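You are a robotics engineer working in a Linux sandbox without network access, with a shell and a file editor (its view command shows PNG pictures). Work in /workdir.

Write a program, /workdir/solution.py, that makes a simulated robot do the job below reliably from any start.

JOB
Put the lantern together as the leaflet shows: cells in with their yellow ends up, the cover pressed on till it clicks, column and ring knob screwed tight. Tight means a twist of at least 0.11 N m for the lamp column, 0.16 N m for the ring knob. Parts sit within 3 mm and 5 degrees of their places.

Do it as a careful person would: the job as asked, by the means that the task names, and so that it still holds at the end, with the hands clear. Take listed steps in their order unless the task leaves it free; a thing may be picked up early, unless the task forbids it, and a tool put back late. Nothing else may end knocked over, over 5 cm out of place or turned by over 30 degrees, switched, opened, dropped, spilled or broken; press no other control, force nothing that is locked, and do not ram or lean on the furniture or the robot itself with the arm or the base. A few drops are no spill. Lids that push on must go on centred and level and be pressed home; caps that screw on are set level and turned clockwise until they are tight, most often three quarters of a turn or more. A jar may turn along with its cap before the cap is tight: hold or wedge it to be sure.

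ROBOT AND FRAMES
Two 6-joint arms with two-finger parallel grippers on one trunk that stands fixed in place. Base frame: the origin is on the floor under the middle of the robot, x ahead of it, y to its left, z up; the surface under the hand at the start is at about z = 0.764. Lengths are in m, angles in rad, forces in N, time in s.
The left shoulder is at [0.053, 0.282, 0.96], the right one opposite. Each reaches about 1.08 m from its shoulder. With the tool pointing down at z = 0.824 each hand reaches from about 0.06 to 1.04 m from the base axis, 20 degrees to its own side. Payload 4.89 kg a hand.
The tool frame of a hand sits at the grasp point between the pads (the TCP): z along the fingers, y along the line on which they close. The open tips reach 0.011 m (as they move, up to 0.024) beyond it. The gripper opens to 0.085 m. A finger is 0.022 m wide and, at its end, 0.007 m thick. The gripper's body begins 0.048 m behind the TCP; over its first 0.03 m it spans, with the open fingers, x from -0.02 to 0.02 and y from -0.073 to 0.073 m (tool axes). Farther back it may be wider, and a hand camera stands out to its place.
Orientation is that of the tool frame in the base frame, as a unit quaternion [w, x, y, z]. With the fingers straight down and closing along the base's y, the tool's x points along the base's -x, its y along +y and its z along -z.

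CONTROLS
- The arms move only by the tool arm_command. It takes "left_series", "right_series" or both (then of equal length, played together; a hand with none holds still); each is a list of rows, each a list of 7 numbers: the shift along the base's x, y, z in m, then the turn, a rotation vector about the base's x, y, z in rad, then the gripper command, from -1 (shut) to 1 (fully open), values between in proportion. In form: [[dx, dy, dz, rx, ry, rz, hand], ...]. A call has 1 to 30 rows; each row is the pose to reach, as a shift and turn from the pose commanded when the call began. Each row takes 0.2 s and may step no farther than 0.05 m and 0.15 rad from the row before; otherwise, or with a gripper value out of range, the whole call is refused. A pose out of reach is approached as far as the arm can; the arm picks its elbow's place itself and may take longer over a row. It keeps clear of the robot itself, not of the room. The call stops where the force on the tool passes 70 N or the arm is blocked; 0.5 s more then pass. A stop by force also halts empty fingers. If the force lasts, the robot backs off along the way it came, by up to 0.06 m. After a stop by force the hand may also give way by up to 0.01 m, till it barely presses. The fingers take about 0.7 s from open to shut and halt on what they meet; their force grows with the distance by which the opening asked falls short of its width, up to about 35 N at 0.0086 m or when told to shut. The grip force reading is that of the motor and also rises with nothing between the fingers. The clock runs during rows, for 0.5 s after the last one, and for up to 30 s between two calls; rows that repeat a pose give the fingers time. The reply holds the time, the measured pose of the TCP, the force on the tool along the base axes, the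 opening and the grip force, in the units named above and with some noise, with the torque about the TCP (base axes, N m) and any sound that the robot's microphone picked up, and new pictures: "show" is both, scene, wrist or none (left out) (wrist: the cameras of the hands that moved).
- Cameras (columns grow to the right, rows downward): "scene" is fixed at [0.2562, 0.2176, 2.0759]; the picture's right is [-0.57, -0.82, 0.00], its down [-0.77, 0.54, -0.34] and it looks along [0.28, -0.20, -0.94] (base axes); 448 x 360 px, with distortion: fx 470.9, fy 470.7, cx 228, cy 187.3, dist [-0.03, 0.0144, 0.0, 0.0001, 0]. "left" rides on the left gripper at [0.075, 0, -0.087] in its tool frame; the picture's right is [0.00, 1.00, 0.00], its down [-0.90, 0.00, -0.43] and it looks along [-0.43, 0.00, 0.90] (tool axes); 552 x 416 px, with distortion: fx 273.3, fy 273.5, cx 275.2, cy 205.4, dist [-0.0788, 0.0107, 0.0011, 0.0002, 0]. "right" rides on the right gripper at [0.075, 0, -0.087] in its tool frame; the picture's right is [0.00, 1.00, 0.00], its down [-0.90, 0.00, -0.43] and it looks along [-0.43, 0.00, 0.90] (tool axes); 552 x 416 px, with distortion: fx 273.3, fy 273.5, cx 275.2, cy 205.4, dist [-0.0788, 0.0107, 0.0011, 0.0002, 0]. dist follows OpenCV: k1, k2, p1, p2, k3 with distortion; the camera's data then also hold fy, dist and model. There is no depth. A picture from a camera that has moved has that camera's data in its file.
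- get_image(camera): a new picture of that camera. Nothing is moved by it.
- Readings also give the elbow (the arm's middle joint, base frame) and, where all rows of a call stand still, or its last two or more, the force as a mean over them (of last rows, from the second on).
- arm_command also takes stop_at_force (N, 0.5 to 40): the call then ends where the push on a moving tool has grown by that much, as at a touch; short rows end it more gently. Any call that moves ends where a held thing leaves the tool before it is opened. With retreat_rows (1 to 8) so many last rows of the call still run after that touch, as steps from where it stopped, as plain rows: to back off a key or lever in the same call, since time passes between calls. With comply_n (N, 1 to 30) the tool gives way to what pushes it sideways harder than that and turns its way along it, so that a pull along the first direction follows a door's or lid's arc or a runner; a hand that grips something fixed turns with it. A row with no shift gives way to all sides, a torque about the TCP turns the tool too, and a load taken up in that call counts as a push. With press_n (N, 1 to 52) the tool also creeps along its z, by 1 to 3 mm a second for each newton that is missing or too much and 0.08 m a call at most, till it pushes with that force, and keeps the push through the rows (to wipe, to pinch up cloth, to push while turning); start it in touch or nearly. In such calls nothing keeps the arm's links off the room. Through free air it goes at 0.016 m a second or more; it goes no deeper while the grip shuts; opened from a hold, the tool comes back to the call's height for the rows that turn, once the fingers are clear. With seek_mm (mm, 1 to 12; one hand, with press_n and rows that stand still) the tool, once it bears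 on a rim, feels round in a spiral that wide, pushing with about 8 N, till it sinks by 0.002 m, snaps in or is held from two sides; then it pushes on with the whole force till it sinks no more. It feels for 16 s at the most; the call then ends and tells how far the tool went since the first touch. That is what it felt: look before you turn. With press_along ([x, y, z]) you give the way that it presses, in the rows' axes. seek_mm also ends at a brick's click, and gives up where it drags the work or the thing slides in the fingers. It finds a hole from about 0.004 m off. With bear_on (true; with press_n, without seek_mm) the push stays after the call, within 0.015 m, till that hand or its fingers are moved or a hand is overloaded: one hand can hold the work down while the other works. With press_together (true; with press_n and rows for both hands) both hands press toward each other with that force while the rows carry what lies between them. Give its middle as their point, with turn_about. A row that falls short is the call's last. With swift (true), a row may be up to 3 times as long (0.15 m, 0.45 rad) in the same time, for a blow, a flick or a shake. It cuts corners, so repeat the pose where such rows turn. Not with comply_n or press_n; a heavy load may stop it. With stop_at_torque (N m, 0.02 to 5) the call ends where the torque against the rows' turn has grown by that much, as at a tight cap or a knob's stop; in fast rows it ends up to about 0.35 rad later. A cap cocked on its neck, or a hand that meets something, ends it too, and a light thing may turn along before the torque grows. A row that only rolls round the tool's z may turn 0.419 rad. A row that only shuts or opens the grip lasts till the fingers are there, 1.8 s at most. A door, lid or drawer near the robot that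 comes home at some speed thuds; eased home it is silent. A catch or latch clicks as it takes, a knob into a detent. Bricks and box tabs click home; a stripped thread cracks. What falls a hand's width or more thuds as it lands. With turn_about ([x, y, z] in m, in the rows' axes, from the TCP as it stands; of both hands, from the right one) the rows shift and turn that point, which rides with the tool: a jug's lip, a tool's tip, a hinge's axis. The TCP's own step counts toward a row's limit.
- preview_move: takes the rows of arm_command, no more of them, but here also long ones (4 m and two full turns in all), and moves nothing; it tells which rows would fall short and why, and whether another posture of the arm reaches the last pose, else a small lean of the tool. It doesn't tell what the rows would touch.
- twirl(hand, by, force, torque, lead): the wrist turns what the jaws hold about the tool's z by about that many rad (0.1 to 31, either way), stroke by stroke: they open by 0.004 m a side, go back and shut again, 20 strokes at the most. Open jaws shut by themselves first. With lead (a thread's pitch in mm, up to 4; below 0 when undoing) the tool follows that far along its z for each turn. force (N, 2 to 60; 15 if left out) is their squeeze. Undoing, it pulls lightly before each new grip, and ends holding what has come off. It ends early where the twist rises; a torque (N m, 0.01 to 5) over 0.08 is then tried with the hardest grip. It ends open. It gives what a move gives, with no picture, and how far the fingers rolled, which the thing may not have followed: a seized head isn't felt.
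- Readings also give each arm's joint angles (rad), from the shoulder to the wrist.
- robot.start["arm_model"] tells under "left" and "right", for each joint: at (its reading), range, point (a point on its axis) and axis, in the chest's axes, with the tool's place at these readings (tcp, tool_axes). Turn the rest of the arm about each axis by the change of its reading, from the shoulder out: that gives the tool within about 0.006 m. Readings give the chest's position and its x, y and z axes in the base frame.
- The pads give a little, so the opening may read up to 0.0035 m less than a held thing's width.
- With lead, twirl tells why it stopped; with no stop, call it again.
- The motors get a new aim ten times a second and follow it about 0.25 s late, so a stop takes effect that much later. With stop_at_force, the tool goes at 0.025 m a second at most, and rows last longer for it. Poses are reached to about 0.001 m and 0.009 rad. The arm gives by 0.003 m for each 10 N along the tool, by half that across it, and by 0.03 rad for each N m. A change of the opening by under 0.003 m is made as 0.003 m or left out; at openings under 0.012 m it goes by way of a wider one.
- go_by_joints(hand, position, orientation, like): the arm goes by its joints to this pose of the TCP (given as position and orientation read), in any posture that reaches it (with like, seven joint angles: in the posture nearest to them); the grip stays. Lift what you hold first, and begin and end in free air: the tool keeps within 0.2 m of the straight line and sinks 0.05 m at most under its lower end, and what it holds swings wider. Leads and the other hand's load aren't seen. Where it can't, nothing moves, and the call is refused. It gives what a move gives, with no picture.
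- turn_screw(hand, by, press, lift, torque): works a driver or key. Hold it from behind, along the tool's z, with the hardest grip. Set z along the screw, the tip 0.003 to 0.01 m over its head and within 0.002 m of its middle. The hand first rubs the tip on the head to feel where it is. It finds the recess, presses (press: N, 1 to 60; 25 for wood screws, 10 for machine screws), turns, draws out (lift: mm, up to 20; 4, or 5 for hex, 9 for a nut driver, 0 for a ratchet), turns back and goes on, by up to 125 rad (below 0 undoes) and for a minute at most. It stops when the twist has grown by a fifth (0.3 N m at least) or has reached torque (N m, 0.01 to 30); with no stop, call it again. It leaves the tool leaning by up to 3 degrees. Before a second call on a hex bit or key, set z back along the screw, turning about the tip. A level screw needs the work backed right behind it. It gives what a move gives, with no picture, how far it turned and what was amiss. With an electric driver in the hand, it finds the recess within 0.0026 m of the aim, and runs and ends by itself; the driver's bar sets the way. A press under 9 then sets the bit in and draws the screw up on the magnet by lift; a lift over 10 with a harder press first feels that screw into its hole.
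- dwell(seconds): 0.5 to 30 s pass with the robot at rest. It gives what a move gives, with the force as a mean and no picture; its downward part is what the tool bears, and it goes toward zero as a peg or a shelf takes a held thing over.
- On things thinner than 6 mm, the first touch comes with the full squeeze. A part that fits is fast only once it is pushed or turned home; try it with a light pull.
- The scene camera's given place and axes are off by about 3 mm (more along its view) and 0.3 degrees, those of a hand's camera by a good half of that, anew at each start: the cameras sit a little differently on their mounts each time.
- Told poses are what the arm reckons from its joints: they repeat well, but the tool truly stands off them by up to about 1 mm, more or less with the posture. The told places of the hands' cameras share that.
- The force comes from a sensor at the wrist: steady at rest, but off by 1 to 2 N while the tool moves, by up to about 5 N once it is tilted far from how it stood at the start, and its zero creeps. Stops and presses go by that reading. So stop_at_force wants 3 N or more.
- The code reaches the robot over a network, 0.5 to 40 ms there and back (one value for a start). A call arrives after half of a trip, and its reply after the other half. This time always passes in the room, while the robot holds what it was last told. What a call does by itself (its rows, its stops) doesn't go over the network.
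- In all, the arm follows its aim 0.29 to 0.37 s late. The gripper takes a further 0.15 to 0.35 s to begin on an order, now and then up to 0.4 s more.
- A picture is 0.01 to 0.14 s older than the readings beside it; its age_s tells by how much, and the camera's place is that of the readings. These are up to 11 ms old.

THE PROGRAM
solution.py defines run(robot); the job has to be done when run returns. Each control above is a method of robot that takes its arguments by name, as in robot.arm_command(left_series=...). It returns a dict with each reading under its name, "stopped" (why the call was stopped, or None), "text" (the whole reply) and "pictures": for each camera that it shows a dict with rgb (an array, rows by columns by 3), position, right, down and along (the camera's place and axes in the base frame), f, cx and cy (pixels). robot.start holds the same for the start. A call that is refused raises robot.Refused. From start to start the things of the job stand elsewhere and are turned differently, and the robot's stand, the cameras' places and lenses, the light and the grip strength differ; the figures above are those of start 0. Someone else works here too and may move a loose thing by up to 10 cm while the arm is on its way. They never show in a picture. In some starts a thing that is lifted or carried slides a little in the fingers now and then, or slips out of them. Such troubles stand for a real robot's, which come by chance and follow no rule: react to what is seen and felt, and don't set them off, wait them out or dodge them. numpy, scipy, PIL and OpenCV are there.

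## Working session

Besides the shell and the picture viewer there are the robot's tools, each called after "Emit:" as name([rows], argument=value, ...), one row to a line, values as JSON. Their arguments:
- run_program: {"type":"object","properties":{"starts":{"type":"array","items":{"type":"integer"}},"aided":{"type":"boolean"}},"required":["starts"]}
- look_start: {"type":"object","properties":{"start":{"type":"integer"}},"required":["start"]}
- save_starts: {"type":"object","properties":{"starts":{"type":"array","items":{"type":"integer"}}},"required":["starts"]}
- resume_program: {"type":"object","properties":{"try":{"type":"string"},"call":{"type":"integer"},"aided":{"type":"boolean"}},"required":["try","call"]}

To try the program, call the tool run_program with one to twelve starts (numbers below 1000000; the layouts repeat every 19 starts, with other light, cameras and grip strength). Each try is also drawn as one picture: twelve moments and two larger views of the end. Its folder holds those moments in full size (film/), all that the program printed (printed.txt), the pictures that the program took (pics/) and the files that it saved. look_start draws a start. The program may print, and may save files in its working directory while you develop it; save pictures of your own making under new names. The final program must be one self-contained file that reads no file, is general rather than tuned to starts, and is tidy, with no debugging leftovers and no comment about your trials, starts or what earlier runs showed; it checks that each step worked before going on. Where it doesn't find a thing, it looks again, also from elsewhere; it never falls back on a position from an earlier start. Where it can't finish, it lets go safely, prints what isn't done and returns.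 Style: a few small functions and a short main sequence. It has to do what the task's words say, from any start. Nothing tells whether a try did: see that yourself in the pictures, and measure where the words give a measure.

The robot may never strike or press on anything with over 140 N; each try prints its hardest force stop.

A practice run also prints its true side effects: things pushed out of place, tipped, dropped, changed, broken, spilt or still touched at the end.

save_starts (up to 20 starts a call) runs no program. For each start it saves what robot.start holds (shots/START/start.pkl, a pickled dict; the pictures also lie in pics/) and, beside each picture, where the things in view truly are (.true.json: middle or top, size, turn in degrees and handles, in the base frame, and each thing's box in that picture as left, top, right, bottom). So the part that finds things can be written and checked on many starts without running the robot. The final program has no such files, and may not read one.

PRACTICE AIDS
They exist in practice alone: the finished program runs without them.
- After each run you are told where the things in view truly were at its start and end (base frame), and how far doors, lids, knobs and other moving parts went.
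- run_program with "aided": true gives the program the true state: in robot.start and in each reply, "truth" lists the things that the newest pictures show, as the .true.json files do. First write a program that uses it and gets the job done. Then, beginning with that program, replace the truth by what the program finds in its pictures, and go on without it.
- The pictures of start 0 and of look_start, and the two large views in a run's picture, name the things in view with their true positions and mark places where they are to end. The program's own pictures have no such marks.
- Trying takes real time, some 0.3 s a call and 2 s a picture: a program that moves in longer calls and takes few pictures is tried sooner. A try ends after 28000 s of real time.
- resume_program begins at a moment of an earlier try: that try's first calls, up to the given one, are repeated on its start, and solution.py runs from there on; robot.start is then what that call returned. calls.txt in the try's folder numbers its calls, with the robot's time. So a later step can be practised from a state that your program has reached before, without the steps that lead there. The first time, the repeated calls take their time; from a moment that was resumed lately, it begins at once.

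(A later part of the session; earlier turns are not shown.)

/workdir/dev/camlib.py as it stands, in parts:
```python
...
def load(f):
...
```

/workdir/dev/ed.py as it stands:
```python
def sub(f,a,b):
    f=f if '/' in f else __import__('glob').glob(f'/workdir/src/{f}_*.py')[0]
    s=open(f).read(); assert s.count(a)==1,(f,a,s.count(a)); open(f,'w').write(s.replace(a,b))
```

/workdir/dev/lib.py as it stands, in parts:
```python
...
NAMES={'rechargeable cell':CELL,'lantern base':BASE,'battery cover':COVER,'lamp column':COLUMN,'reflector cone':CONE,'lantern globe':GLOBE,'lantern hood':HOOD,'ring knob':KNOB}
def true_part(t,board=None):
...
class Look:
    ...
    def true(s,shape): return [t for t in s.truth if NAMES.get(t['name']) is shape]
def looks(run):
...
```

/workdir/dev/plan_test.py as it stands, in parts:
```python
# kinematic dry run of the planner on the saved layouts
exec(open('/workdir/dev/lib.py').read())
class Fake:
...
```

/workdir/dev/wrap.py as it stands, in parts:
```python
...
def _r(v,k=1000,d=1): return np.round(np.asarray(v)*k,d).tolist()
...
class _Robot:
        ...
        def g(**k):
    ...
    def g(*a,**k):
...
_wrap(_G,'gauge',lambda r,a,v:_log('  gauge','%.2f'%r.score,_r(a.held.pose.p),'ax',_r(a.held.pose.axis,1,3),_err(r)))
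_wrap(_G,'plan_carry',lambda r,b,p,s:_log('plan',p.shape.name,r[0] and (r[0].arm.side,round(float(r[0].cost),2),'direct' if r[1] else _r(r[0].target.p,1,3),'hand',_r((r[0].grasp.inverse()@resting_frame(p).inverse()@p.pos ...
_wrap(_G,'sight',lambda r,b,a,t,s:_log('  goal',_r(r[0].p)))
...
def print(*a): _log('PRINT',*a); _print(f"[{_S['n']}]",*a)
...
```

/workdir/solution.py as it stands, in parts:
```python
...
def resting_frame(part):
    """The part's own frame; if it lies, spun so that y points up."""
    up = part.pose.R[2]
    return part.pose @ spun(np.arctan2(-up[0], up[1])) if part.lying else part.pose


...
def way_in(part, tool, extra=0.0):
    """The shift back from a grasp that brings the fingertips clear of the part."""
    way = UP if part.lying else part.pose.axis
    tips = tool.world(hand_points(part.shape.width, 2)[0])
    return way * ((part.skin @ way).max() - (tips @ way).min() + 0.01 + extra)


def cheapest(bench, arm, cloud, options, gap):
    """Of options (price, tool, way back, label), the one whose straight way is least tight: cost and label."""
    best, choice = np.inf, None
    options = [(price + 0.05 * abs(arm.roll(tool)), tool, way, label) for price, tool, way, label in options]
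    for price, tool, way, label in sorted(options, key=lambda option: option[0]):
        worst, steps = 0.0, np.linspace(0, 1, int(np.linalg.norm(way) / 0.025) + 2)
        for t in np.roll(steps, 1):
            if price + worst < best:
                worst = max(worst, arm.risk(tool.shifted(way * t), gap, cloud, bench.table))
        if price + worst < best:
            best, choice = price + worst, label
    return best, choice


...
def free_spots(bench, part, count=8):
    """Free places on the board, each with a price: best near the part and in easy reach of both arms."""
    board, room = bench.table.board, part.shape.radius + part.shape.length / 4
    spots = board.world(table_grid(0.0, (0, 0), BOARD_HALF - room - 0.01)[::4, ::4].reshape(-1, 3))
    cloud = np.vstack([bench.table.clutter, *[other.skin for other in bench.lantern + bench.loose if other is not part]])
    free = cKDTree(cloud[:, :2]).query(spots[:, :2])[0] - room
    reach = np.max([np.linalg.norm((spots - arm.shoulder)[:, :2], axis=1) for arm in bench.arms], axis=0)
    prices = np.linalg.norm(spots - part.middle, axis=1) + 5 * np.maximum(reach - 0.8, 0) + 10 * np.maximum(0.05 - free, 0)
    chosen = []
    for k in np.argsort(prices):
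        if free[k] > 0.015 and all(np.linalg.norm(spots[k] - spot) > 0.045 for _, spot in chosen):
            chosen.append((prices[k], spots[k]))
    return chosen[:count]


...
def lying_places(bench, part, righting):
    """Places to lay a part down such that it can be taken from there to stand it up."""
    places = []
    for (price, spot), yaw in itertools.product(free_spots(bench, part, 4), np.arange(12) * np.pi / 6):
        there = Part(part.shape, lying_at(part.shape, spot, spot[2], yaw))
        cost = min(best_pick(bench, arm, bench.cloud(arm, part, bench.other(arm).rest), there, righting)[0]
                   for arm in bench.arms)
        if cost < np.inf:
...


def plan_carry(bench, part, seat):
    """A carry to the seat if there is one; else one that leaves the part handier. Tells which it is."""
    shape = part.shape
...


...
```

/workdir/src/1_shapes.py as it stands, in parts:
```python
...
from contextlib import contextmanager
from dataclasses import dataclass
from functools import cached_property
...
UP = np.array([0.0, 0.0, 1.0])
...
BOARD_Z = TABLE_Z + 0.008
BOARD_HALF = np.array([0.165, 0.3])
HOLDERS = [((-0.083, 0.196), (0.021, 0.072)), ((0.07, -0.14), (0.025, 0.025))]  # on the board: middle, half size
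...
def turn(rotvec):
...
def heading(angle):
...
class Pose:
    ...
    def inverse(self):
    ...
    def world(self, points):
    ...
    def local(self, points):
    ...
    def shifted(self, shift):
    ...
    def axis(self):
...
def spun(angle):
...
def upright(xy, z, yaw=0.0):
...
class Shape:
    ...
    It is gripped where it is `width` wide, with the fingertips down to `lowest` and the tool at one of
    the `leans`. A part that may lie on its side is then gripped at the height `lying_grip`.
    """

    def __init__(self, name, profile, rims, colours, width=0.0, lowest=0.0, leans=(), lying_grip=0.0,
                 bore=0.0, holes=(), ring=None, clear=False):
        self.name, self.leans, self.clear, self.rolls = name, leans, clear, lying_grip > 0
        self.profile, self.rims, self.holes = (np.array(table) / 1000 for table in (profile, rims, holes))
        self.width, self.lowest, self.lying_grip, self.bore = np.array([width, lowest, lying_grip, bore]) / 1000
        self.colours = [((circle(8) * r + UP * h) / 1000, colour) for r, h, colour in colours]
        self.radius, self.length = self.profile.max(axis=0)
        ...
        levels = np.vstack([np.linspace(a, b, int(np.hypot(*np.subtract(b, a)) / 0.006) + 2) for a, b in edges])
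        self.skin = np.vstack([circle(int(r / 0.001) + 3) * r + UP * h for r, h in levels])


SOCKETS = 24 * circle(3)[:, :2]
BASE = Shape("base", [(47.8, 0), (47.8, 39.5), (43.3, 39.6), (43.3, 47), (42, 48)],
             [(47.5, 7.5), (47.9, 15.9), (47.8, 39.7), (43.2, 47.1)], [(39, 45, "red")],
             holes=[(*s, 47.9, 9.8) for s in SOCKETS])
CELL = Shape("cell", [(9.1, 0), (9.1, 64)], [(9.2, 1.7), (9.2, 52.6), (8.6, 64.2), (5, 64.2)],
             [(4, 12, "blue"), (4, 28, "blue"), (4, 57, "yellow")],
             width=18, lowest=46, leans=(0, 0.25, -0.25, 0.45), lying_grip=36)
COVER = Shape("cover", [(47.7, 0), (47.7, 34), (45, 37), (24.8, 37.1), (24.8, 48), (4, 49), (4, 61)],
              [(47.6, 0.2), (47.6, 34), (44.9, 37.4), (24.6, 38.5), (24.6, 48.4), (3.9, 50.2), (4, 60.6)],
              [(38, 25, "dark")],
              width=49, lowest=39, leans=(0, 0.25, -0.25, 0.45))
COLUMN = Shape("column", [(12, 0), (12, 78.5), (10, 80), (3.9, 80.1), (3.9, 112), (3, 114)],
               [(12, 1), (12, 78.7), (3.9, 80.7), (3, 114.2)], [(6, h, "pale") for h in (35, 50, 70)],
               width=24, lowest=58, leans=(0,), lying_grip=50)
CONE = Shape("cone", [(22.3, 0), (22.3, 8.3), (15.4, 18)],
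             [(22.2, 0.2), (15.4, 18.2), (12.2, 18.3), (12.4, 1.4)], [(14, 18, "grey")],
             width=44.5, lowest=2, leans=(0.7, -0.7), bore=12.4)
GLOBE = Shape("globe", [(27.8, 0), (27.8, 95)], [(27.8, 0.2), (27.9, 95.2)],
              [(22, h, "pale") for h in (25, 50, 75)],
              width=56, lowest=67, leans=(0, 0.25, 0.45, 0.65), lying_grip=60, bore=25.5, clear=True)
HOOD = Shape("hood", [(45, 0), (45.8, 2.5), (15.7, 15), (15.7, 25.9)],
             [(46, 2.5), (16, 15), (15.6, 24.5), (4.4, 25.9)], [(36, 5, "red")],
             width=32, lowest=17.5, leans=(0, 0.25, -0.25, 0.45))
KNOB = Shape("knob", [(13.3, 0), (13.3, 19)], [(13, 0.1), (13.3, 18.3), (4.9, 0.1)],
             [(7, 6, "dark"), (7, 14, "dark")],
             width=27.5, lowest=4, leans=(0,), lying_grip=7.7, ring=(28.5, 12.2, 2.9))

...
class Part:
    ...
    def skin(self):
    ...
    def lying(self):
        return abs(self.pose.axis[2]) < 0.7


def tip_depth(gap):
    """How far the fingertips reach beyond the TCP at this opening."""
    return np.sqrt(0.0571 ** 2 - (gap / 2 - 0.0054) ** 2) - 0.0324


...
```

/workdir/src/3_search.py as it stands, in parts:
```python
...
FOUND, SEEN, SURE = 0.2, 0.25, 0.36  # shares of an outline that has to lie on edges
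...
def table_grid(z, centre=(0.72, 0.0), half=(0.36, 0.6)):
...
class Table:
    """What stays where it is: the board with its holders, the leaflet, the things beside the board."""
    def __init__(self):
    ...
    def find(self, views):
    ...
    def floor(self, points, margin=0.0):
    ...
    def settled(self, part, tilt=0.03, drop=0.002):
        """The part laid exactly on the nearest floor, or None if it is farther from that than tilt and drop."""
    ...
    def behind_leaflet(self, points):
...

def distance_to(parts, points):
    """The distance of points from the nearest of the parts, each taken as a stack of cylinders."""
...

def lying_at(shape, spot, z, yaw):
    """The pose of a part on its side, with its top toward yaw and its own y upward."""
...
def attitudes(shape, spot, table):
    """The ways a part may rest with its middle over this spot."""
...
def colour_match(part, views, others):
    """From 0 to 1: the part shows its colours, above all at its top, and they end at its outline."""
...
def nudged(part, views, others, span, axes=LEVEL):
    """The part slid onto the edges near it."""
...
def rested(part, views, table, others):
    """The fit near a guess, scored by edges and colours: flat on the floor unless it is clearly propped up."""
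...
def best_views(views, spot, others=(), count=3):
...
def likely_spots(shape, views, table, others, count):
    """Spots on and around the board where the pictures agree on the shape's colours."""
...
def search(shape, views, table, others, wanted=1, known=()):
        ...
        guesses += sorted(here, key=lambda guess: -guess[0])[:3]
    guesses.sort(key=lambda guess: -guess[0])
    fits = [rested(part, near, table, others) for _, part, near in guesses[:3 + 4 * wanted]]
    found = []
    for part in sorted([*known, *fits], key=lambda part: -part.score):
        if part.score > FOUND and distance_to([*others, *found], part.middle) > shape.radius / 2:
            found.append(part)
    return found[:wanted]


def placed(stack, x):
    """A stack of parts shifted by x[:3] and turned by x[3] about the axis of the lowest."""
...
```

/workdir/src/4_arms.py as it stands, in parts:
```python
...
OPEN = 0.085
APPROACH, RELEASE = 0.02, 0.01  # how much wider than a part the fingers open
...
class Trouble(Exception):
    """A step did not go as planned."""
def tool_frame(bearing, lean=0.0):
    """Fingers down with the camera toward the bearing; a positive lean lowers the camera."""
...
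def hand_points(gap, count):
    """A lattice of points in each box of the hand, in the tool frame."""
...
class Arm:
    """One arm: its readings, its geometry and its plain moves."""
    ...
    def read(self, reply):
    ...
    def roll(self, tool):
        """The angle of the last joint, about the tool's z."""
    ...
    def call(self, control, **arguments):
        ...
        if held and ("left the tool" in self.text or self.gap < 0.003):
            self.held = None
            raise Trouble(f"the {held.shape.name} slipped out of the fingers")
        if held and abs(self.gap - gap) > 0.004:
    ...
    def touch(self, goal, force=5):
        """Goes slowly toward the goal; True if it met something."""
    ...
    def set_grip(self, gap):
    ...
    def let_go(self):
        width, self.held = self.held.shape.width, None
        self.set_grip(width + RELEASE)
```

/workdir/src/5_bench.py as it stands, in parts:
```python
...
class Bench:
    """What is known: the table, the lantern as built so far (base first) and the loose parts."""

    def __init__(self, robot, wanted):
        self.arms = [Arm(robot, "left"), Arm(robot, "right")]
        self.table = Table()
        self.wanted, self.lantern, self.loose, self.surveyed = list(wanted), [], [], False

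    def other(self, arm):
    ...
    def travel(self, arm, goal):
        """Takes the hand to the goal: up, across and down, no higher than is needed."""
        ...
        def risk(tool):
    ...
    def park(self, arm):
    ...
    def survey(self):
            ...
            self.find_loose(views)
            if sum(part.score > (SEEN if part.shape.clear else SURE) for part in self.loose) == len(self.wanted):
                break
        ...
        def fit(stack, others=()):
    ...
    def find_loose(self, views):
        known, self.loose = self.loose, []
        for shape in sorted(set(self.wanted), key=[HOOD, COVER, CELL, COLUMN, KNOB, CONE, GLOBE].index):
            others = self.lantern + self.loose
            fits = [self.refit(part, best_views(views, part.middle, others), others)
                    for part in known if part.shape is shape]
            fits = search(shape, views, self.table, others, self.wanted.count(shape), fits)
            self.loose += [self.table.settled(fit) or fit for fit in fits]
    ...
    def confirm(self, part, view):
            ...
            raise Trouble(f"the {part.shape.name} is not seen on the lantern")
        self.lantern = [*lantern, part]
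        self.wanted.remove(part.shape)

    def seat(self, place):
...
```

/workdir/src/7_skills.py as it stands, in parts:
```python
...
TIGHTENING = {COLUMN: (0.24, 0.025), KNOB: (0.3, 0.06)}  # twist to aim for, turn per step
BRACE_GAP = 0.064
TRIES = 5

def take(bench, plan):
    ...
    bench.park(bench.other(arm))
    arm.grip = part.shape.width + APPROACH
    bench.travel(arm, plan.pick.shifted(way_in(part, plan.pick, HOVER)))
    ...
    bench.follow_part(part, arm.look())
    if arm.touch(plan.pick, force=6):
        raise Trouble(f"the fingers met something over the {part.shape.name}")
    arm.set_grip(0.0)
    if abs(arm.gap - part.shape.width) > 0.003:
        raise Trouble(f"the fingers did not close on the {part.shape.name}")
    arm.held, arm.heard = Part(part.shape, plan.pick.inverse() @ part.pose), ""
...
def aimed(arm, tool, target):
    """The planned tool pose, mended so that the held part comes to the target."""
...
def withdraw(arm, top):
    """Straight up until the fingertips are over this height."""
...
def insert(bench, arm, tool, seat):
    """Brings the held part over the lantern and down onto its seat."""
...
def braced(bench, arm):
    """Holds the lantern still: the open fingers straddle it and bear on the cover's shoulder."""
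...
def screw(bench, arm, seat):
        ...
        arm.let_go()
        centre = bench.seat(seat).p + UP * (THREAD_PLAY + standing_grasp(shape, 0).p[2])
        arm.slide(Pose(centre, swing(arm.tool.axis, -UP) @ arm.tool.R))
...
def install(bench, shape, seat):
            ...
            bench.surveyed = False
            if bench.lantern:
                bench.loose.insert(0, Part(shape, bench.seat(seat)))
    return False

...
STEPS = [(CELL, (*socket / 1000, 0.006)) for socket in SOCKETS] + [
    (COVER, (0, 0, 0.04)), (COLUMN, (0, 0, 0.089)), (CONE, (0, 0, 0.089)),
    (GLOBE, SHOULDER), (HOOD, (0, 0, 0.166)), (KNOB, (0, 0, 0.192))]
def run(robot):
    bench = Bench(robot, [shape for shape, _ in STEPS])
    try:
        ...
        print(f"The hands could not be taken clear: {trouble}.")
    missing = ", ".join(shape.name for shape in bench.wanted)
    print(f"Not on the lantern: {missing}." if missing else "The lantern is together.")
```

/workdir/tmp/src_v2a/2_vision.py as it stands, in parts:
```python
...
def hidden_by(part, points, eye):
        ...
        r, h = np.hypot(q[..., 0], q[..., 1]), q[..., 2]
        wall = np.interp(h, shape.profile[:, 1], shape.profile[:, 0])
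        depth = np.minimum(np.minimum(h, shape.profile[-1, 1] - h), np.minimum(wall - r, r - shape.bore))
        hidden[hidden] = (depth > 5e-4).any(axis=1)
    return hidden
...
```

View /workdir/tmp/a.png

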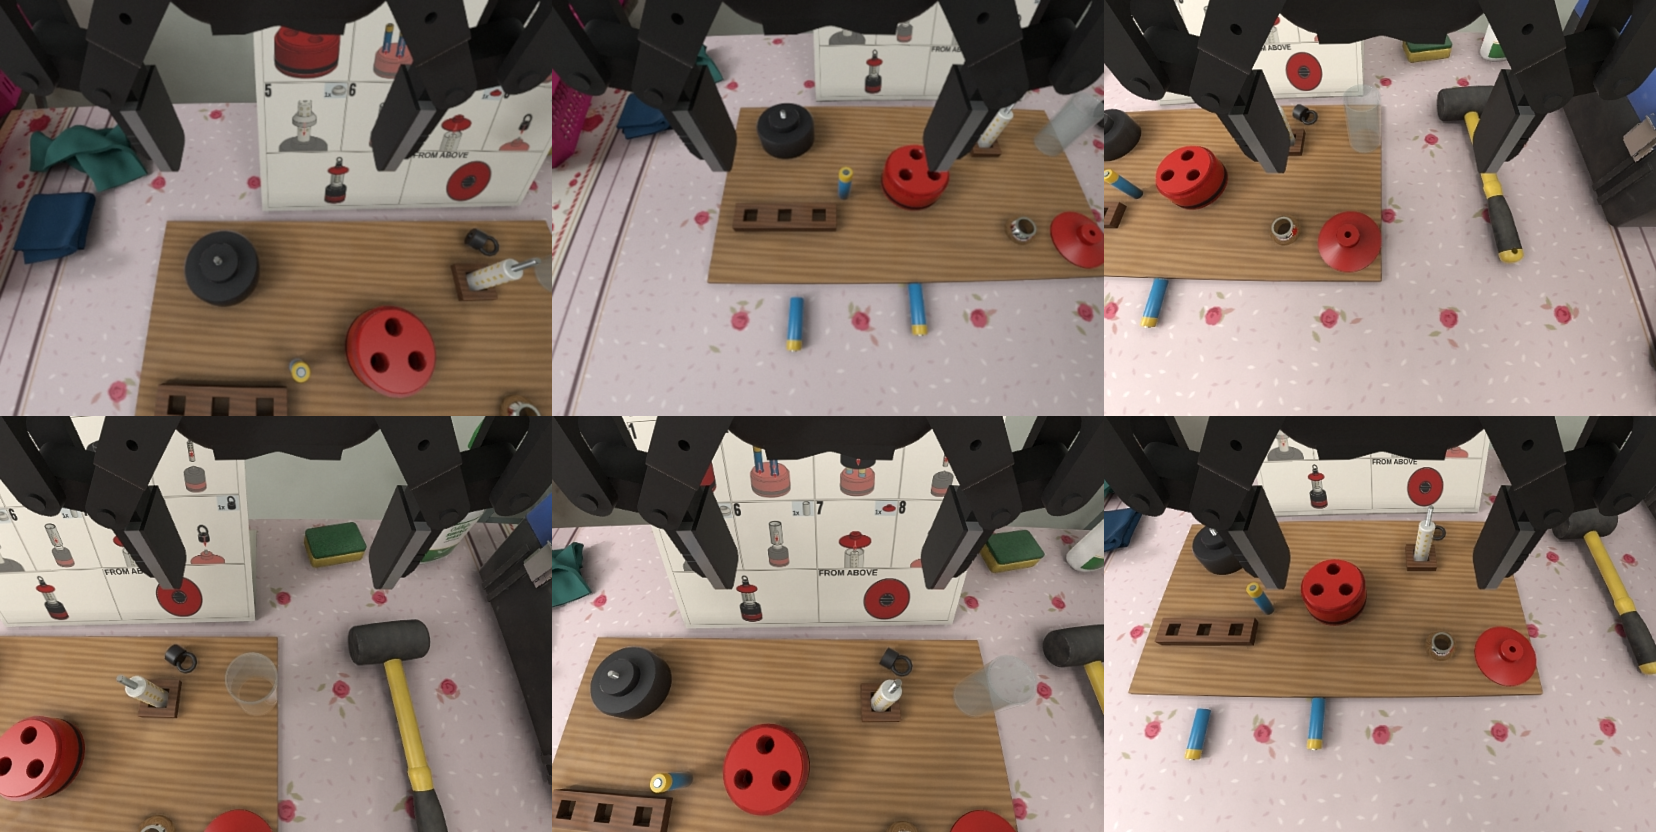

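```bash
cd /workdir && cat > tmp/t1.py <<'E'
exec(open('/workdir/dev/lib.py').read())
L=looks('023_start19')
ls=list(L.values())
table=Table(); table.find([l.view for l in ls[:8]])
ks=[k for k in L if 49<k<=68]
views=[L[k].view for k in ks]
nxt=L[90]
others=nxt.lantern+[p for p in nxt.loose if p.shape in (HOOD,COVER)]
shape=CELL
for spot in likely_spots(shape,views,table,others,12):
    near=best_views(views,spot,others)
    here=[nudged(part,near[:2],(),0.015) for part in attitudes(shape,spot,table) if near]
    here=sorted([(part.score*colour_match(part,near[:2],()),part.score,part) for part in here],key=lambda g:-g[0])[:3]
    print(np.round(spot,3),[(round(float(a),2),round(float(b),2),bool(p.lying),np.round(p.middle,3).tolist()) for a,b,p in here])
p=Part(CELL,upright((.664,.077),.772))
near=best_views(views,p.middle,others)
f=rested(p,near,table,others); print(f.score,f.middle,colour_match(f,near,others))
E
OMP_NUM_THREADS=1 python tmp/t1.py
```

```text
[0.663 0.08  0.8  ] [(0.47, 0.78, False, [0.665, 0.076, 0.804]), (0.17, 0.37, True, [0.661, 0.093, 0.781]), (0.15, 0.32, True, [0.663, 0.093, 0.781])]
[ 0.495 -0.012  0.777] [(0.77, 0.77, True, [0.493, -0.014, 0.773]), (0.64, 0.64, True, [0.493, -0.016, 0.773]), (0.62, 0.62, True, [0.493, -0.012, 0.773])]
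[0.479 0.144 0.777] [(0.79, 0.79, True, [0.477, 0.144, 0.773]), (0.65, 0.65, True, [0.477, 0.142, 0.773]), (0.63, 0.63, True, [0.477, 0.146, 0.773])]
[0.491 0.136 0.8  ] [(0.75, 0.75, True, [0.476, 0.145, 0.773]), (0.67, 0.67, True, [0.476, 0.142, 0.773]), (0.6, 0.6, True, [0.476, 0.147, 0.773])]
[ 0.487 -0.028  0.8  ] [(0.79, 0.79, True, [0.493, -0.015, 0.773]), (0.66, 0.66, True, [0.493, -0.015, 0.773]), (0.59, 0.59, True, [0.493, -0.013, 0.773])]
[0.495 0.156 0.8  ] [(0.06, 0.62, True, [0.489, 0.143, 0.773]), (0.06, 0.6, True, [0.489, 0.143, 0.773]), (0.04, 0.53, True, [0.489, 0.141, 0.773])]
[ 0.507 -0.     0.8  ] [(0.74, 0.74, True, [0.494, -0.015, 0.773]), (0.61, 0.61, True, [0.492, -0.013, 0.773]), (0.6, 0.6, True, [0.492, -0.015, 0.773])]
[0.455 0.156 0.8  ] [(0.15, 0.18, True, [0.47, 0.141, 0.773]), (0.11, 0.18, True, [0.47, 0.156, 0.773]), (0.08, 0.15, True, [0.461, 0.167, 0.773])]
0.5351798854867736 [0.6647625  0.07707435 0.80433007] 0.8777777777777778
```

```bash
cd /workdir && cp -r src tmp/src_before_grasps && python - <<'E'
import sys; sys.path.insert(0,'dev')
from ed import sub
# search: one part at a time
sub('3','''    guesses.sort(key=lambda guess: -guess[0])
    fits = [rested(part, near, table, others) for _, part, near in guesses[:3 + 4 * wanted]]
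    found = []
    for part in sorted([*known, *fits], key=lambda part: -part.score):
        if part.score > FOUND and distance_to([*others, *found], part.middle) > shape.radius / 2:
            found.append(part)
    return found[:wanted]
''','''    guesses.sort(key=lambda guess: -guess[0])
    found = []
    for _ in range(wanted):
        guesses = [guess for guess in guesses if guess[1].apart_from(found)]
        fits = [rested(part, near, table, others) for _, part, near in guesses[:7]]
        fits = [*known, *(fit for fit in fits if fit.apart_from(others))]
        fits = [fit for fit in fits if fit.score > FOUND and fit.apart_from(found)]
        found += sorted(fits, key=lambda fit: fit.score)[-1:]
    return found
''')
s=open('src/3_search.py').read()
a=s.index('def distance_to'); b=s.index('def lying_at')
dist=s[a:b]; open('src/3_search.py','w').write(s[:a]+s[b:])
sub('1','''        return abs(self.pose.axis[2]) < 0.7


''','''        return abs(self.pose.axis[2]) < 0.7

    def apart_from(self, parts):
        return distance_to(parts, self.middle) > self.shape.radius / 2


'''+dist)
# what is still to do lives in the bench
sub('5','''    def __init__(self, robot, wanted):''','''    def __init__(self, robot, steps):''')
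sub('5','''        self.wanted, self.lantern, self.loose, self.surveyed = list(wanted), [], [], False
''','''        self.steps, self.lantern, self.loose, self.surveyed = steps, [], [], False

    @property
    def to_do(self):
        return self.steps[len(self.lantern[1:]):]
''')
sub('5','== len(self.wanted):','== len(self.to_do):')
sub('5','''        known, self.loose = self.loose, []
        for shape in sorted(set(self.wanted), key=[HOOD, COVER, CELL, COLUMN, KNOB, CONE, GLOBE].index):
''','''        """Finds the parts anew: where they were, on the seat that is next, or anywhere else."""
        wanted = [shape for shape, _ in self.to_do]
        seated = [Part(shape, self.seat(seat)) for shape, seat in self.to_do if shape is wanted[0]]
        known, self.loose = self.loose + seated, []
        for shape in sorted(set(wanted), key=[HOOD, COVER, CELL, COLUMN, KNOB, CONE, GLOBE].index):
''')
sub('5','self.wanted.count(shape)','wanted.count(shape)')
sub('5','''        self.lantern = [*lantern, part]
        self.wanted.remove(part.shape)
''','''        self.lantern = [*lantern, part]
''')
sub('7','''            if bench.lantern:
                bench.loose.insert(0, Part(shape, bench.seat(seat)))
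''','')
sub('7','Bench(robot, [shape for shape, _ in STEPS])','Bench(robot, STEPS)')
sub('7','for shape in bench.wanted)','for shape, _ in bench.to_do)')
sub('7','TRIES = 5','TRIES = 8')
E
sed -n 1,200p src/6_plans.py >/dev/null; OMP_NUM_THREADS=1 timeout 550 python dev/survey_test.py 023_start19 023_start17 023_start21 023_start15
```

```text
start15@3 19s hood 0.75 cove 0.55 cell 0.73 cell 0.63 cell 0.62 colu 0.75 knob 0.63 (0.25) cone 0.58 glob 0.34
start15@199 7s hood 0.73 knob 0.59 (0.26) glob 0.31
start17@3 18s hood 0.78 cove 0.53 cell 0.71 cell 0.67 cell 0.61 colu 0.68 knob 0.61 (0.26) cone 0.56 glob 0.41
start17@71 17s hood 0.80 cove 0.53 cell 0.69 cell 0.53 colu 0.71 knob 0.63 (0.26) cone 0.60 glob 0.41
start17@100 16s hood 0.75 cove 0.53 cell 0.71 cell 0.62 colu 0.73 knob 0.66 (0.24) cone 0.65 glob 0.43
start17@136 14s hood 0.75 cove 0.55 cell 0.62 colu 0.72 knob 0.67 (0.25) cone 0.71 glob 0.43
start17@154 16s hood 0.76 cove 0.55 cell 0.63 colu 0.70 knob 0.63 (0.25) cone 0.61 glob 0.42
start17@172 16s hood 0.79 cove 0.57 cell 0.62 colu 0.70 knob 0.65 (0.22) cone 0.63 glob 0.42
start17@190 17s hood 0.76 cove 0.55 cell 0.61 colu 0.67 knob 0.60 (0.25) cone 0.57 glob 0.40
start19@3 20s hood 0.66 cove 0.51 cell 0.68 cell 0.64 cell 0.57 colu 0.57 knob 0.61 (0.23) cone 0.60 glob 0.46
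start19@53 15s hood 0.65 cove 0.52 cell 0.69 cell 0.68 cell 0.54 colu 0.56 knob 0.64 (0.22) cone 0.59 glob 0.45
start19@71 18s hood 0.79 cove 0.52 cell 0.61 cell 0.58 cell 0.41 colu 0.68 knob 0.61 (0.25) cone 0.62 glob 0.48
start19@119 18s hood 0.65 cove 0.51 cell 0.68 cell 0.65 cell 0.54 colu 0.63 knob 0.66 (0.21) cone 0.57 glob 0.46
start19@233 16s hood 0.69 cove 0.52 colu 0.67 knob 0.66 (0.20) cone 0.59 glob 0.47
start21@3 16s hood 0.69 cove 0.43 cell 0.65 cell 0.55 cell 0.48 (0.24) colu 0.53 (0.24) knob 0.62 (0.30) cone 0.41 glob 0.41
start21@110 14s hood 0.71 cove 0.39 colu 0.56 (0.22) knob 0.54 (0.29) cone 0.41 glob 0.41
start21@199 8s hood 0.67 knob 0.64 (0.30) cone 0.51 glob 0.40
```

```bash
cd /workdir && python - <<'E'
import sys; sys.path.insert(0,'dev')
from ed import sub
sub('1','''    the `leans`. A part that may lie on its side is then gripped at the height `lying_grip`.''','''    the `leans`. A part that may lie on its side is then gripped at the `lying_grips`, best at the first.''')
sub('1','leans=(), lying_grip=0.0,','leans=(), lying_grips=(),')
sub('1','''clear, lying_grip > 0
        self.profile, self.rims, self.holes = (np.array(table) / 1000 for table in (profile, rims, holes))
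        self.width, self.lowest, self.lying_grip, self.bore = np.array([width, lowest, lying_grip, bore]) / 1000
''','''clear, bool(lying_grips)
        self.profile, self.rims, self.holes = (np.array(table) / 1000 for table in (profile, rims, holes))
        self.width, self.lowest, self.bore, *self.lying_grips = np.array([width, lowest, bore, *lying_grips]) / 1000
''')
sub('1','''for r, h in levels])

''','''for r, h in levels])

    def radius_at(self, height):
        return np.interp(height, self.profile[:, 1], self.profile[:, 0])

''')
sub('2','''        wall = np.interp(h, shape.profile[:, 1], shape.profile[:, 0])
        depth = np.minimum(np.minimum(h, shape.profile[-1, 1] - h), np.minimum(wall - r, r - shape.bore))
''','''        depth = np.minimum.reduce([h, shape.profile[-1, 1] - h, shape.radius_at(h) - r, r - shape.bore])
''')
sub('1','lying_grip=36','lying_grips=(36, 10, 54)')
sub('1','lying_grip=50','lying_grips=(50, 10, 96)')
sub('1','lying_grip=60','lying_grips=(60, 8, 87)')
sub('1','lying_grip=7.7','lying_grips=(7.7,)')
sub('4','''        width, self.held = self.held.shape.width, None
        self.set_grip(width + RELEASE)''','''        self.held = None
        self.set_grip(self.gap + RELEASE)''')
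sub('5','''steps, [], [], False
''','''steps, [], [], False
        self.missed = []  # tool poses at which a grasp has failed
''')
E
cat > src/6_plans.py <<'E'
# ---------------------------------------------------------------- choosing how to take a part

HOVER = 0.05
ABOVE = 0.008


@dataclass
class Grasp:
    """The tool in a part's resting frame, the part's width between the pads and how much wider they open."""
    price: float
    pose: Pose
    width: float
    spare: float = APPROACH


@dataclass
class Plan:
    """One carry: the grasp, and the poses of part and tool at the other end."""
    cost: float
    arm: Arm
    part: Part
    grasp: Grasp
    target: Pose
    tool: Pose

    @property
    def pick(self):
        return resting_frame(self.part) @ self.grasp.pose


def resting_frame(part):
    """The part's own frame; if it lies, spun so that y points up."""
    up = part.pose.R[2]
    return part.pose @ spun(np.arctan2(-up[0], up[1])) if part.lying else part.pose


def standing_grasp(shape, lean):
    """With the lowest corner of the pads at the shape's lowest height."""
    R, x = tool_frame(0, lean), np.clip(0.02 * lean, -0.007, 0.007)
    height = shape.lowest + (0.011 - abs(x)) * abs(np.sin(lean))
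    pose = Pose(UP * height - R @ [x, 0, tip_depth(shape.width)], R)
    return Grasp(2 * abs(lean) + 0.2 * (lean < 0), pose, shape.width)


def lying_grasp(shape, lean, height, price):
    """Across a lying part, with the lowest corner of the pads a little under its axis."""
    R, bite, width = tool_frame(0, lean), max(0.0065, 0.4 * shape.radius), 2 * shape.radius_at(height)
    depth = (bite - 0.011 * abs(np.cos(lean))) / abs(np.sin(lean))
    pose = Pose(UP * height - R @ [0, 0, tip_depth(width) - depth], R)
    return Grasp(price, spun(np.sign(lean) * np.pi / 2) @ pose, width)


def end_grasp(shape, side, aside):
    """A short lying part by its two ends."""
    R = np.array([[side, 0, 0], [0, 0, -1.0], [0, side, 0]])
    pose = Pose(np.array([aside, tip_depth(shape.length) - 0.005, shape.length / 2]), R)
    return Grasp(0.6 + 40 * abs(aside), pose, shape.length)


def freeing_grasps(part):
    """Grasps that only serve to move a part to a better place, also from close beside other things."""
    shape = part.shape
    if part.lying:
        grasps = [lying_grasp(shape, side * np.pi / 2 + off, height, 2 * abs(off) + 0.5 * bool(k))
                  for k, height in enumerate(shape.lying_grips) for off in (0, 0.3, -0.3) for side in (1, -1)]
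        grasps += [end_grasp(shape, side, aside) for aside in (0, 0.006, -0.006) for side in (1, -1)
                   if shape.length + APPROACH < OPEN]
    else:
        grasps = [standing_grasp(shape, lean) for lean in sorted({0, *shape.leans})]
    return grasps + [replace(grasp, price=grasp.price + 1, spare=0.008) for grasp in grasps]


def way_in(part, tool, extra=0.0):
    """The shift back from a grasp that brings the fingertips clear of the part."""
    way = UP if part.lying else part.pose.axis
    tips = tool.world(hand_points(part.shape.width, 2)[0])
    return way * ((part.skin @ way).max() - (tips @ way).min() + 0.01 + extra)


def cheapest(bench, arm, cloud, options, gap):
    """Of options (price, tool, way back, label), the one whose straight way is least tight: cost and label."""
    best, choice = np.inf, None
    options = [(price + 0.05 * abs(arm.roll(tool)), tool, way, label) for price, tool, way, label in options]
    for price, tool, way, label in sorted(options, key=lambda option: option[0]):
        worst, steps = 0.0, np.linspace(0, 1, int(np.linalg.norm(way) / 0.025) + 2)
        for t in np.roll(steps, 1):
            if price + worst < best:
                worst = max(worst, arm.risk(tool.shifted(way * t), gap, cloud, bench.table))
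        if price + worst < best:
            best, choice = price + worst, label
    return best, choice


def best_pick(bench, arm, cloud, part, grasp):
    """The grasp turned about the part's axis to where it has most room, but not to where it has failed."""
    spins = (0, 0.2, -0.2) if part.lying else np.arange(24) * np.pi / 12
    fussy = part.lying or part.shape.ring is not None
    options = []
    for spin in spins:
        turned = replace(grasp, pose=spun(spin) @ grasp.pose)
        tool = resting_frame(part) @ turned.pose
        if all(np.linalg.norm(tool.p - old.p) > 0.01 or np.linalg.norm(tool.R - old.R) > 0.5 for old in bench.missed):
            options.append((2 * fussy * abs(np.sin(spin)), tool, way_in(part, tool, HOVER), turned))
    return cheapest(bench, arm, cloud, options, grasp.width + grasp.spare + 0.002)


def best_plan(bench, part, grasps, targets, rise):
    """The best carry with one of the grasps to one of the targets (price, pose), or None."""
    best = Plan(np.inf, *[None] * 5)
    for arm in bench.arms:
        cloud = bench.cloud(arm, part, bench.other(arm).rest)
        for grasp in grasps:
            cost = grasp.price + 0.5 * np.linalg.norm(part.middle - arm.shoulder)
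            picking, chosen = best_pick(bench, arm, cloud, part, grasp) if cost < best.cost else (np.inf, None)
            if cost + picking < best.cost:
                options = [(price, target @ grasp.pose, UP * rise, target) for price, target in targets]
                placing, target = cheapest(bench, arm, cloud, options, grasp.width + RELEASE)
                if cost + picking + placing < best.cost:
                    best = Plan(cost + picking + placing, arm, part, chosen, target, target @ grasp.pose)
    return best if best.arm else None


def free_spots(bench, part, count=8):
    """Free places on the board, each with a price: best near the part and in easy reach of both arms."""
    board, room = bench.table.board, part.shape.radius + part.shape.length / 4
    spots = board.world(table_grid(0.0, (0, 0), BOARD_HALF - room - 0.01)[::4, ::4].reshape(-1, 3))
    skins = [other.skin for other in bench.lantern + bench.loose if other is not part]
    free = cKDTree(np.vstack([bench.table.clutter, *skins])[:, :2]).query(spots[:, :2])[0] - room
    reach = np.max([np.linalg.norm((spots - arm.shoulder)[:, :2], axis=1) for arm in bench.arms], axis=0)
    prices = np.linalg.norm(spots - part.middle, axis=1)
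    prices += 5 * np.maximum(reach - 0.8, 0) + 10 * np.maximum(0.05 - free, 0)
    chosen = []
    for k in np.argsort(prices):
        if free[k] > 0.015 and all(np.linalg.norm(spots[k] - spot) > 0.045 for _, spot in chosen):
            chosen.append((prices[k], spots[k]))
    return chosen[:count]


def standing_places(bench, part):
    return [(price, upright(spot, spot[2], yaw))
            for price, spot in free_spots(bench, part) for yaw in np.arange(12) * np.pi / 6]


def lying_places(bench, part, righting):
    """Places to lay a part down such that it can be taken from there to stand it up."""
    places = []
    for (price, spot), yaw in itertools.product(free_spots(bench, part, 4), np.arange(12) * np.pi / 6):
        there = Part(part.shape, lying_at(part.shape, spot, spot[2], yaw))
        cost = min(best_pick(bench, arm, bench.cloud(arm, part, bench.other(arm).rest), there, righting)[0]
                   for arm in bench.arms)
        if cost < np.inf:
            places.append((price + cost, there.pose))
    return places


def plan_carry(bench, part, seat):
    """A carry to the seat if there is one; else one that leaves the part handier. Tells which it is."""
    shape = part.shape
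    if not part.lying:
        grasps = [standing_grasp(shape, lean) for lean in shape.leans]
        seats = [(0.0, seat @ spun(yaw)) for yaw in np.arange(24) * np.pi / 12]
        direct = best_plan(bench, part, grasps, seats, bench.lantern_top + ABOVE - seat.p[2])
        return direct or best_plan(bench, part, freeing_grasps(part), standing_places(bench, part), 0.03), bool(direct)
    righting = [lying_grasp(shape, lean, shape.lying_grips[0], 3 * abs(lean - 0.77)) for lean in (0.77, 0.65, 0.9)]
    return (best_plan(bench, part, righting, standing_places(bench, part), 0.03)
            or best_plan(bench, part, freeing_grasps(part), lying_places(bench, part, righting[0]), 0.03)), False


E
python - <<'E'
import sys; sys.path.insert(0,'/workdir/dev')
from ed import sub
sub('1','from dataclasses import dataclass','from dataclasses import dataclass, replace')
sub('7','arm.grip = part.shape.width + APPROACH','arm.grip = plan.grasp.width + plan.grasp.spare')
sub('7','''    if arm.touch(plan.pick, force=6):
        raise Trouble(f"the fingers met something over the {part.shape.name}")
    arm.set_grip(0.0)
    if abs(arm.gap - part.shape.width) > 0.003:
        raise''','''    blocked = arm.touch(plan.pick, force=6)
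    if not blocked:
        arm.set_grip(0.0)
    if blocked or abs(arm.gap - plan.grasp.width) > 0.003:
        bench.missed.append(plan.pick)
        raise''')
sub('7','standing_grasp(shape, 0).p[2]','standing_grasp(shape, 0).pose.p[2]')
sub('/workdir/dev/wrap.py',"'hand',_r((r[0].grasp.inverse()@resting_frame(p).inverse()@p.pose).p))","'hand',_r((r[0].grasp.pose.inverse()@resting_frame(p).inverse()@p.pose).p),_r([r[0].grasp.width,r[0].grasp.spare]))")
E
cat > dev/plan_test.py <<'E'
# kinematic dry run of the planner: saved layouts, and (with --drop N) parts dropped at random, often against something
exec(open('/workdir/dev/lib.py').read())
class Fake:
    Refused=KeyError
    def __init__(s,k): s.start=pickle.load(open(f'shots/{k}/start.pkl','rb'))
def play(self,poses,**o):
    self.tool=poses[-1]; self.gap=self.gap if self.held else self.grip; self.stopped=None; return True
Arm.play=play; Arm.press=lambda *a,**k:None; Arm.ease=lambda *a:None; Arm.touch=lambda *a,**k:True
def layout(k,rng=None):
    T={}
    for f in glob.glob(f'shots/{k}/pics/*.true.json'):
        t=json.load(open(f)); t=t if isinstance(t,list) else t['things']
        for x in t: T[x['name'],tuple(x['centre'])]=x
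    T=list(T.values()); b=np.array([x for x in T if 'base' in x['name']][0]['centre']); bt=b+[0.01,0,0]
    parts=[true_part(t,bt) for t in T if t['name'] in NAMES]
    for p in parts:
        if p.shape is CELL and p.lying and p.pose.axis@(p.middle-bt)<0: p.pose=Pose(p.middle+p.pose.axis*0.032,turn(UP*np.pi)@p.pose.R)
    B=Bench(Fake(k),STEPS); t=B.table
    t.board=upright(bt,BOARD_Z); t.leaflet=t.board@Pose(np.array([0.185,0,-0.008]),turn([0,0.5,0]))
    t.leaflet.p[1]={-0.08:-0.035,0.12:0.04}.get(round(bt[1],2),bt[1])
    t.clutter=np.vstack([t.leaflet.world([(0,y,z) for y in np.linspace(-1,1,38)*0.22 for z in np.arange(0,0.31,0.012)]),*[t.board.world(table_grid(0.016,m,h).reshape(-1,3)) for m,h in HOLDERS],
      *[t.board.world(table_grid(0.05,m,h)[::2,::2].reshape(-1,3)) for m,h in (((0.17,0.47),(0.07,0.05)),((0,-0.47),(0.15,0.015)),((0.14,-0.47),(0.03,0.05)))]])
    B.lantern=[p for p in parts if p.shape is BASE]; B.loose=[t.settled(p) or p for p in parts if p.shape is not BASE]
    for a in B.arms: a.tool=a.rest
    return B
def dry(B,count=9):
    o=''
    for shape,seat in B.to_do[:count]:
        for n in range(4):
            parts=sorted((p for p in B.loose if p.shape is shape),key=lambda p:p.lying)
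            plan,direct=next((c for c in (plan_carry(B,p,B.seat(seat)) for p in parts) if c[0]),(None,False))
            if not plan: return o+' NOPLAN '+shape.name
            a,part=plan.arm,plan.part
            o+=' %s%s%s:%.1f'%(shape.name[:3],'' if direct else '~',a.side[0].upper(),plan.cost)+('/%.2f'%np.arccos(-plan.tool.axis[2]) if direct and plan.tool.axis[2]>-0.99 and shape is not CONE else '')
            if abs(plan.grasp.width-shape.width)>.002 or plan.grasp.spare<.02: o+='[%.0f+%.0f]'%(plan.grasp.width*1e3,plan.grasp.spare*1e3)
            try:
                B.park(B.other(a)); a.grip=plan.grasp.width+plan.grasp.spare; tool=plan.pick
                B.travel(a,tool.shifted(way_in(part,tool,HOVER))); a.held=Part(shape,tool.inverse()@part.pose); B.loose.remove(part); a.grip=0; a.gap=plan.grasp.width
                a.tool=tool.shifted(UP*np.linalg.norm(way_in(part,tool)))
                goal=aimed(a,plan.tool,plan.target)
                B.travel(a,goal.shifted(UP*(B.lantern_top+ABOVE-plan.target.p[2] if direct else 0.025))); a.tool=goal
                new=Part(shape,goal@a.held.pose)
                if direct and shape in TIGHTENING:
                    with braced(B,B.other(a)): pass
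                a.held=None; a.grip=a.gap=a.gap+RELEASE
                (B.lantern if direct else B.loose).append(new); withdraw(a,B.lantern_top+0.01 if direct else new.skin[:,2].max())
            except Trouble as e: return o+f' TROUBLE {e}'
            if direct: break
        else: return o+' LOOP'
    return o
def dropped(seed):
    rng=np.random.default_rng(seed); k=int(rng.integers(19)); B=layout(k); t=B.table
    n=int(rng.choice([2,2,2,3,4,4,5,5,6,6,7,8,8]))
    for shape,seat in STEPS[:n]:
        B.loose.remove(next(p for p in B.loose if p.shape is shape)); B.lantern.append(Part(shape,B.seat(seat)))
    shape=STEPS[n][0]; old=next(p for p in B.loose if p.shape is shape); B.loose.remove(old)
    def ok(p):
        s=p.skin
        if distance_to(B.lantern+B.loose,s).min()<0 or t.behind_leaflet(s+[.005,0,0]).any() or (s[:,2]<t.floor(s)-1e-4).any(): return False
        q=t.board.local(s)
        return not any(((np.abs(q[:,:2]-m)<h).all(axis=1)&(q[:,2]<.016)).any() for m,h in HOLDERS)
    while True:
        xy=np.interp(rng.random(),(0,1),(0,1))*(old.middle-B.lantern[0].middle)+B.lantern[0].middle+rng.normal(size=3)*.05
        yaw=rng.random()*2*np.pi; lie=shape.rolls and rng.random()<.8
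        def at(xy): return Part(shape,lying_at(shape,xy,float(t.floor(xy)),yaw) if lie else upright(xy,float(t.floor(xy)),yaw))
        if ok(at(xy)): break
    for _ in range(int(rng.integers(60)) if lie else 0):
        if not ok(at(xy+heading(yaw+np.pi/2)*.002)): break
        xy=xy+heading(yaw+np.pi/2)*.002
    p=at(xy); B.loose.append(p); t0=time.time()
    return f"{seed} L{k} {shape.name}{'~'*int(lie)} at {np.round(t.board.local(p.middle)[:2],3)} yaw {yaw:.1f} gap {distance_to(B.lantern+B.loose[:-1],p.skin).min()*1e3:.0f}"+dry(B,1)+f' {time.time()-t0:.0f}s'
def whole(k):
    t0=time.time(); return f'{k} {dry(layout(k))} {time.time()-t0:.0f}s'
if __name__=='__main__':
    from multiprocessing import Pool
    with Pool(2) as p:
        for r in (p.imap(dropped,range(int(sys.argv[2]),int(sys.argv[3]))) if sys.argv[1]=='--drop' else p.imap(whole,map(int,sys.argv[1:]))): print(r,flush=True)
E
OMP_NUM_THREADS=1 timeout 550 python dev/plan_test.py $(seq 0 18)
```

```text
0  celL:0.7 cel~R:1.1 celL:0.7 cel~L:1.1 celR:0.7 covL:0.4 colR:0.4 conR:2.2 gloR:0.7 hooR:0.3 kno~R:3.0 knoR:0.6 4s
1  celL:0.8 celL:0.7 celL:0.8 covL:0.4 colR:0.5 conR:2.3 gloR:1.1/0.25 hooL:0.4 kno~R:2.0 knoL:0.7 3s
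2  celL:0.8 celR:0.7 celL:0.8 covR:1.0/0.25 colR:0.4 conR:2.1 gloR:0.7 hooR:0.4 kno~L:1.5 knoR:0.6 4s
3  celL:0.7 celL:0.7 cel~L:1.3 celR:0.8 covL:0.4 colR:0.4 conR:2.4 gloR:0.6 hooR:0.3 kno~L:2.4 knoR:0.6 4s
4  celR:0.7 celR:0.7 celR:0.8 covL:0.4 colR:0.4 conR:2.3 gloR:0.7 hooR:0.3 kno~R:1.4[44+20] kno~R:1.1 knoR:0.6 5s
5  celL:0.7 celL:0.7 celR:0.7 covL:0.4 colR:0.4 conR:2.2 gloR:0.7 hooR:0.3 kno~L:3.2 knoR:0.6 4s
6  celL:0.8 celR:0.7 celL:0.7 covL:0.4 colR:0.4 conR:2.3 gloR:0.7 hooR:0.4 kno~L:1.5 knoR:0.6 3s
7  celL:0.7 celL:0.7 cel~L:1.3 celR:0.8 covL:0.4 colR:0.5 conR:2.3 gloR:1.1/0.25 hooR:0.6 kno~L:0.8 kno~L:1.1 knoL:0.6 4s
8  celR:0.7 celL:0.7 cel~L:1.2 celL:0.7 covL:0.4 colR:0.4 conR:2.2 gloR:0.7 hooR:0.3 kno~L:1.5 knoL:0.6 4s
9  celL:0.7 celL:0.8 celL:0.7 covL:0.4 colR:1.6 conR:2.3 gloR:1.1/0.25 hooL:0.6 kno~R:1.4 kno~R:1.5 knoL:0.6 5s
10  celL:0.8 celL:0.7 celL:0.8 covL:1.0/0.25 colR:0.4 conR:2.3 gloR:0.6 hooR:0.4 kno~R:3.0 knoR:0.7 4s
11  celL:0.6 celL:0.7 cel~L:1.0 celL:0.7 covL:0.4 colR:0.4 conR:2.2 gloR:0.7 hooR:0.3 kno~R:1.3[44+20] kno~R:1.5 knoR:0.6 5s
12  celL:0.7 cel~L:1.1 celL:0.7 cel~R:1.3 celL:0.7 covL:0.4 colR:0.4 conR:2.3 gloR:0.7 hooR:0.3 kno~L:2.8 knoL:0.6 5s
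13  celR:0.8 celL:0.7 celL:0.8 covL:1.0/0.25 colR:0.4 conR:2.1 gloR:1.8/0.65 hooR:0.3 kno~R:0.9 kno~R:1.1 knoR:0.7 5s
14  celL:0.7 celL:0.8 cel~L:1.2 celL:0.8 covL:0.4 colR:1.5 conR:2.2 gloL:0.7 hooR:0.9/0.25 kno~R:1.4 kno~R:1.5 knoL:0.6 5s
15  celL:0.7 celL:0.7 cel~L:1.1 celR:0.8 covL:0.4 colR:0.4 conR:2.2 gloR:0.6 hooR:0.4 kno~L:1.1 kno~R:1.2 knoR:0.6 5s
16  celL:0.7 celL:0.7 cel~R:1.1 celR:0.7 covL:0.4 colR:0.4 conR:2.4 gloR:0.6 hooR:0.3 kno~R:1.3 knoL:0.6 4s
17  celL:0.7 celL:0.7 celL:0.7 covL:0.4 colR:0.4 conR:2.3 gloR:0.7 hooR:0.3 kno~R:1.7 knoR:0.6 3s
18  celL:1.2 celR:0.8 celR:0.8 covL:0.6 colR:0.4 conR:2.2 gloR:1.1/0.25 hooR:0.3 kno~R:2.1 knoR:0.7 5s
```

```bash
cd /workdir && OMP_NUM_THREADS=1 timeout 570 python dev/plan_test.py --drop 0 400 > tmp/drop.txt; wc -l tmp/drop.txt; grep -c "\[[0-9]*+" tmp/drop.txt; grep "NOPLAN\|TROUBLE\|LOOP" tmp/drop.txt
```

```text
400 tmp/drop.txt
25
4 L13 knob at [ 0.072 -0.058] yaw 2.4 gap 40 NOPLAN knob 0s
9 L8 knob at [-0.049  0.094] yaw 5.8 gap 41 NOPLAN knob 1s
31 L10 knob~ at [ 0.074 -0.039] yaw 6.2 gap 20 NOPLAN knob 1s
41 L12 knob~ at [0.034 0.045] yaw 2.2 gap 1 NOPLAN knob 1s
66 L17 knob~ at [ 0.06  -0.007] yaw 0.9 gap 0 NOPLAN knob 1s
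70 L12 column~ at [ 0.041 -0.032] yaw 1.1 gap 0 NOPLAN column 1s
83 L14 column~ at [-0.046 -0.109] yaw 3.5 gap 2 NOPLAN column 1s
93 L18 knob at [ 0.136 -0.017] yaw 0.4 gap 86 NOPLAN knob 0s
101 L5 knob at [0.078 0.042] yaw 5.8 gap 37 NOPLAN knob 1s
106 L10 knob at [0.08  0.012] yaw 0.7 gap 30 NOPLAN knob 0s
118 L7 knob~ at [0.059 0.033] yaw 0.2 gap 5 NOPLAN knob 1s
120 L6 knob~ at [0.001 0.06 ] yaw 3.0 gap 1 NOPLAN knob 1s
169 L17 cone at [ 0.043 -0.051] yaw 1.3 gap 3 conR:2.5 TROUBLE there is no clear way for the right hand 1s
171 L15 cell~ at [-0.12  -0.022] yaw 3.4 gap 1 NOPLAN cell 1s
176 L4 knob at [-0.019  0.071] yaw 2.3 gap 11 NOPLAN knob 0s
206 L10 knob at [0.113 0.016] yaw 0.7 gap 63 NOPLAN knob 0s
245 L18 column at [0.112 0.008] yaw 3.1 gap 62 NOPLAN column 0s
272 L1 column at [ 0.109 -0.094] yaw 3.3 gap 30 NOPLAN column 0s
316 L0 knob~ at [-0.073 -0.004] yaw 5.0 gap 1 NOPLAN knob 1s
322 L1 column at [ 0.112 -0.111] yaw 2.8 gap 15 NOPLAN column 0s
336 L7 knob~ at [0.065 0.002] yaw 3.2 gap 6 NOPLAN knob 1s
359 L9 column at [ 0.055 -0.061] yaw 1.7 gap 30 NOPLAN column 0s
368 L18 column~ at [ 0.102 -0.176] yaw 0.2 gap 34 NOPLAN column 1s
384 L3 column at [ 0.109 -0.037] yaw 1.6 gap 65 NOPLAN column 0s
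```

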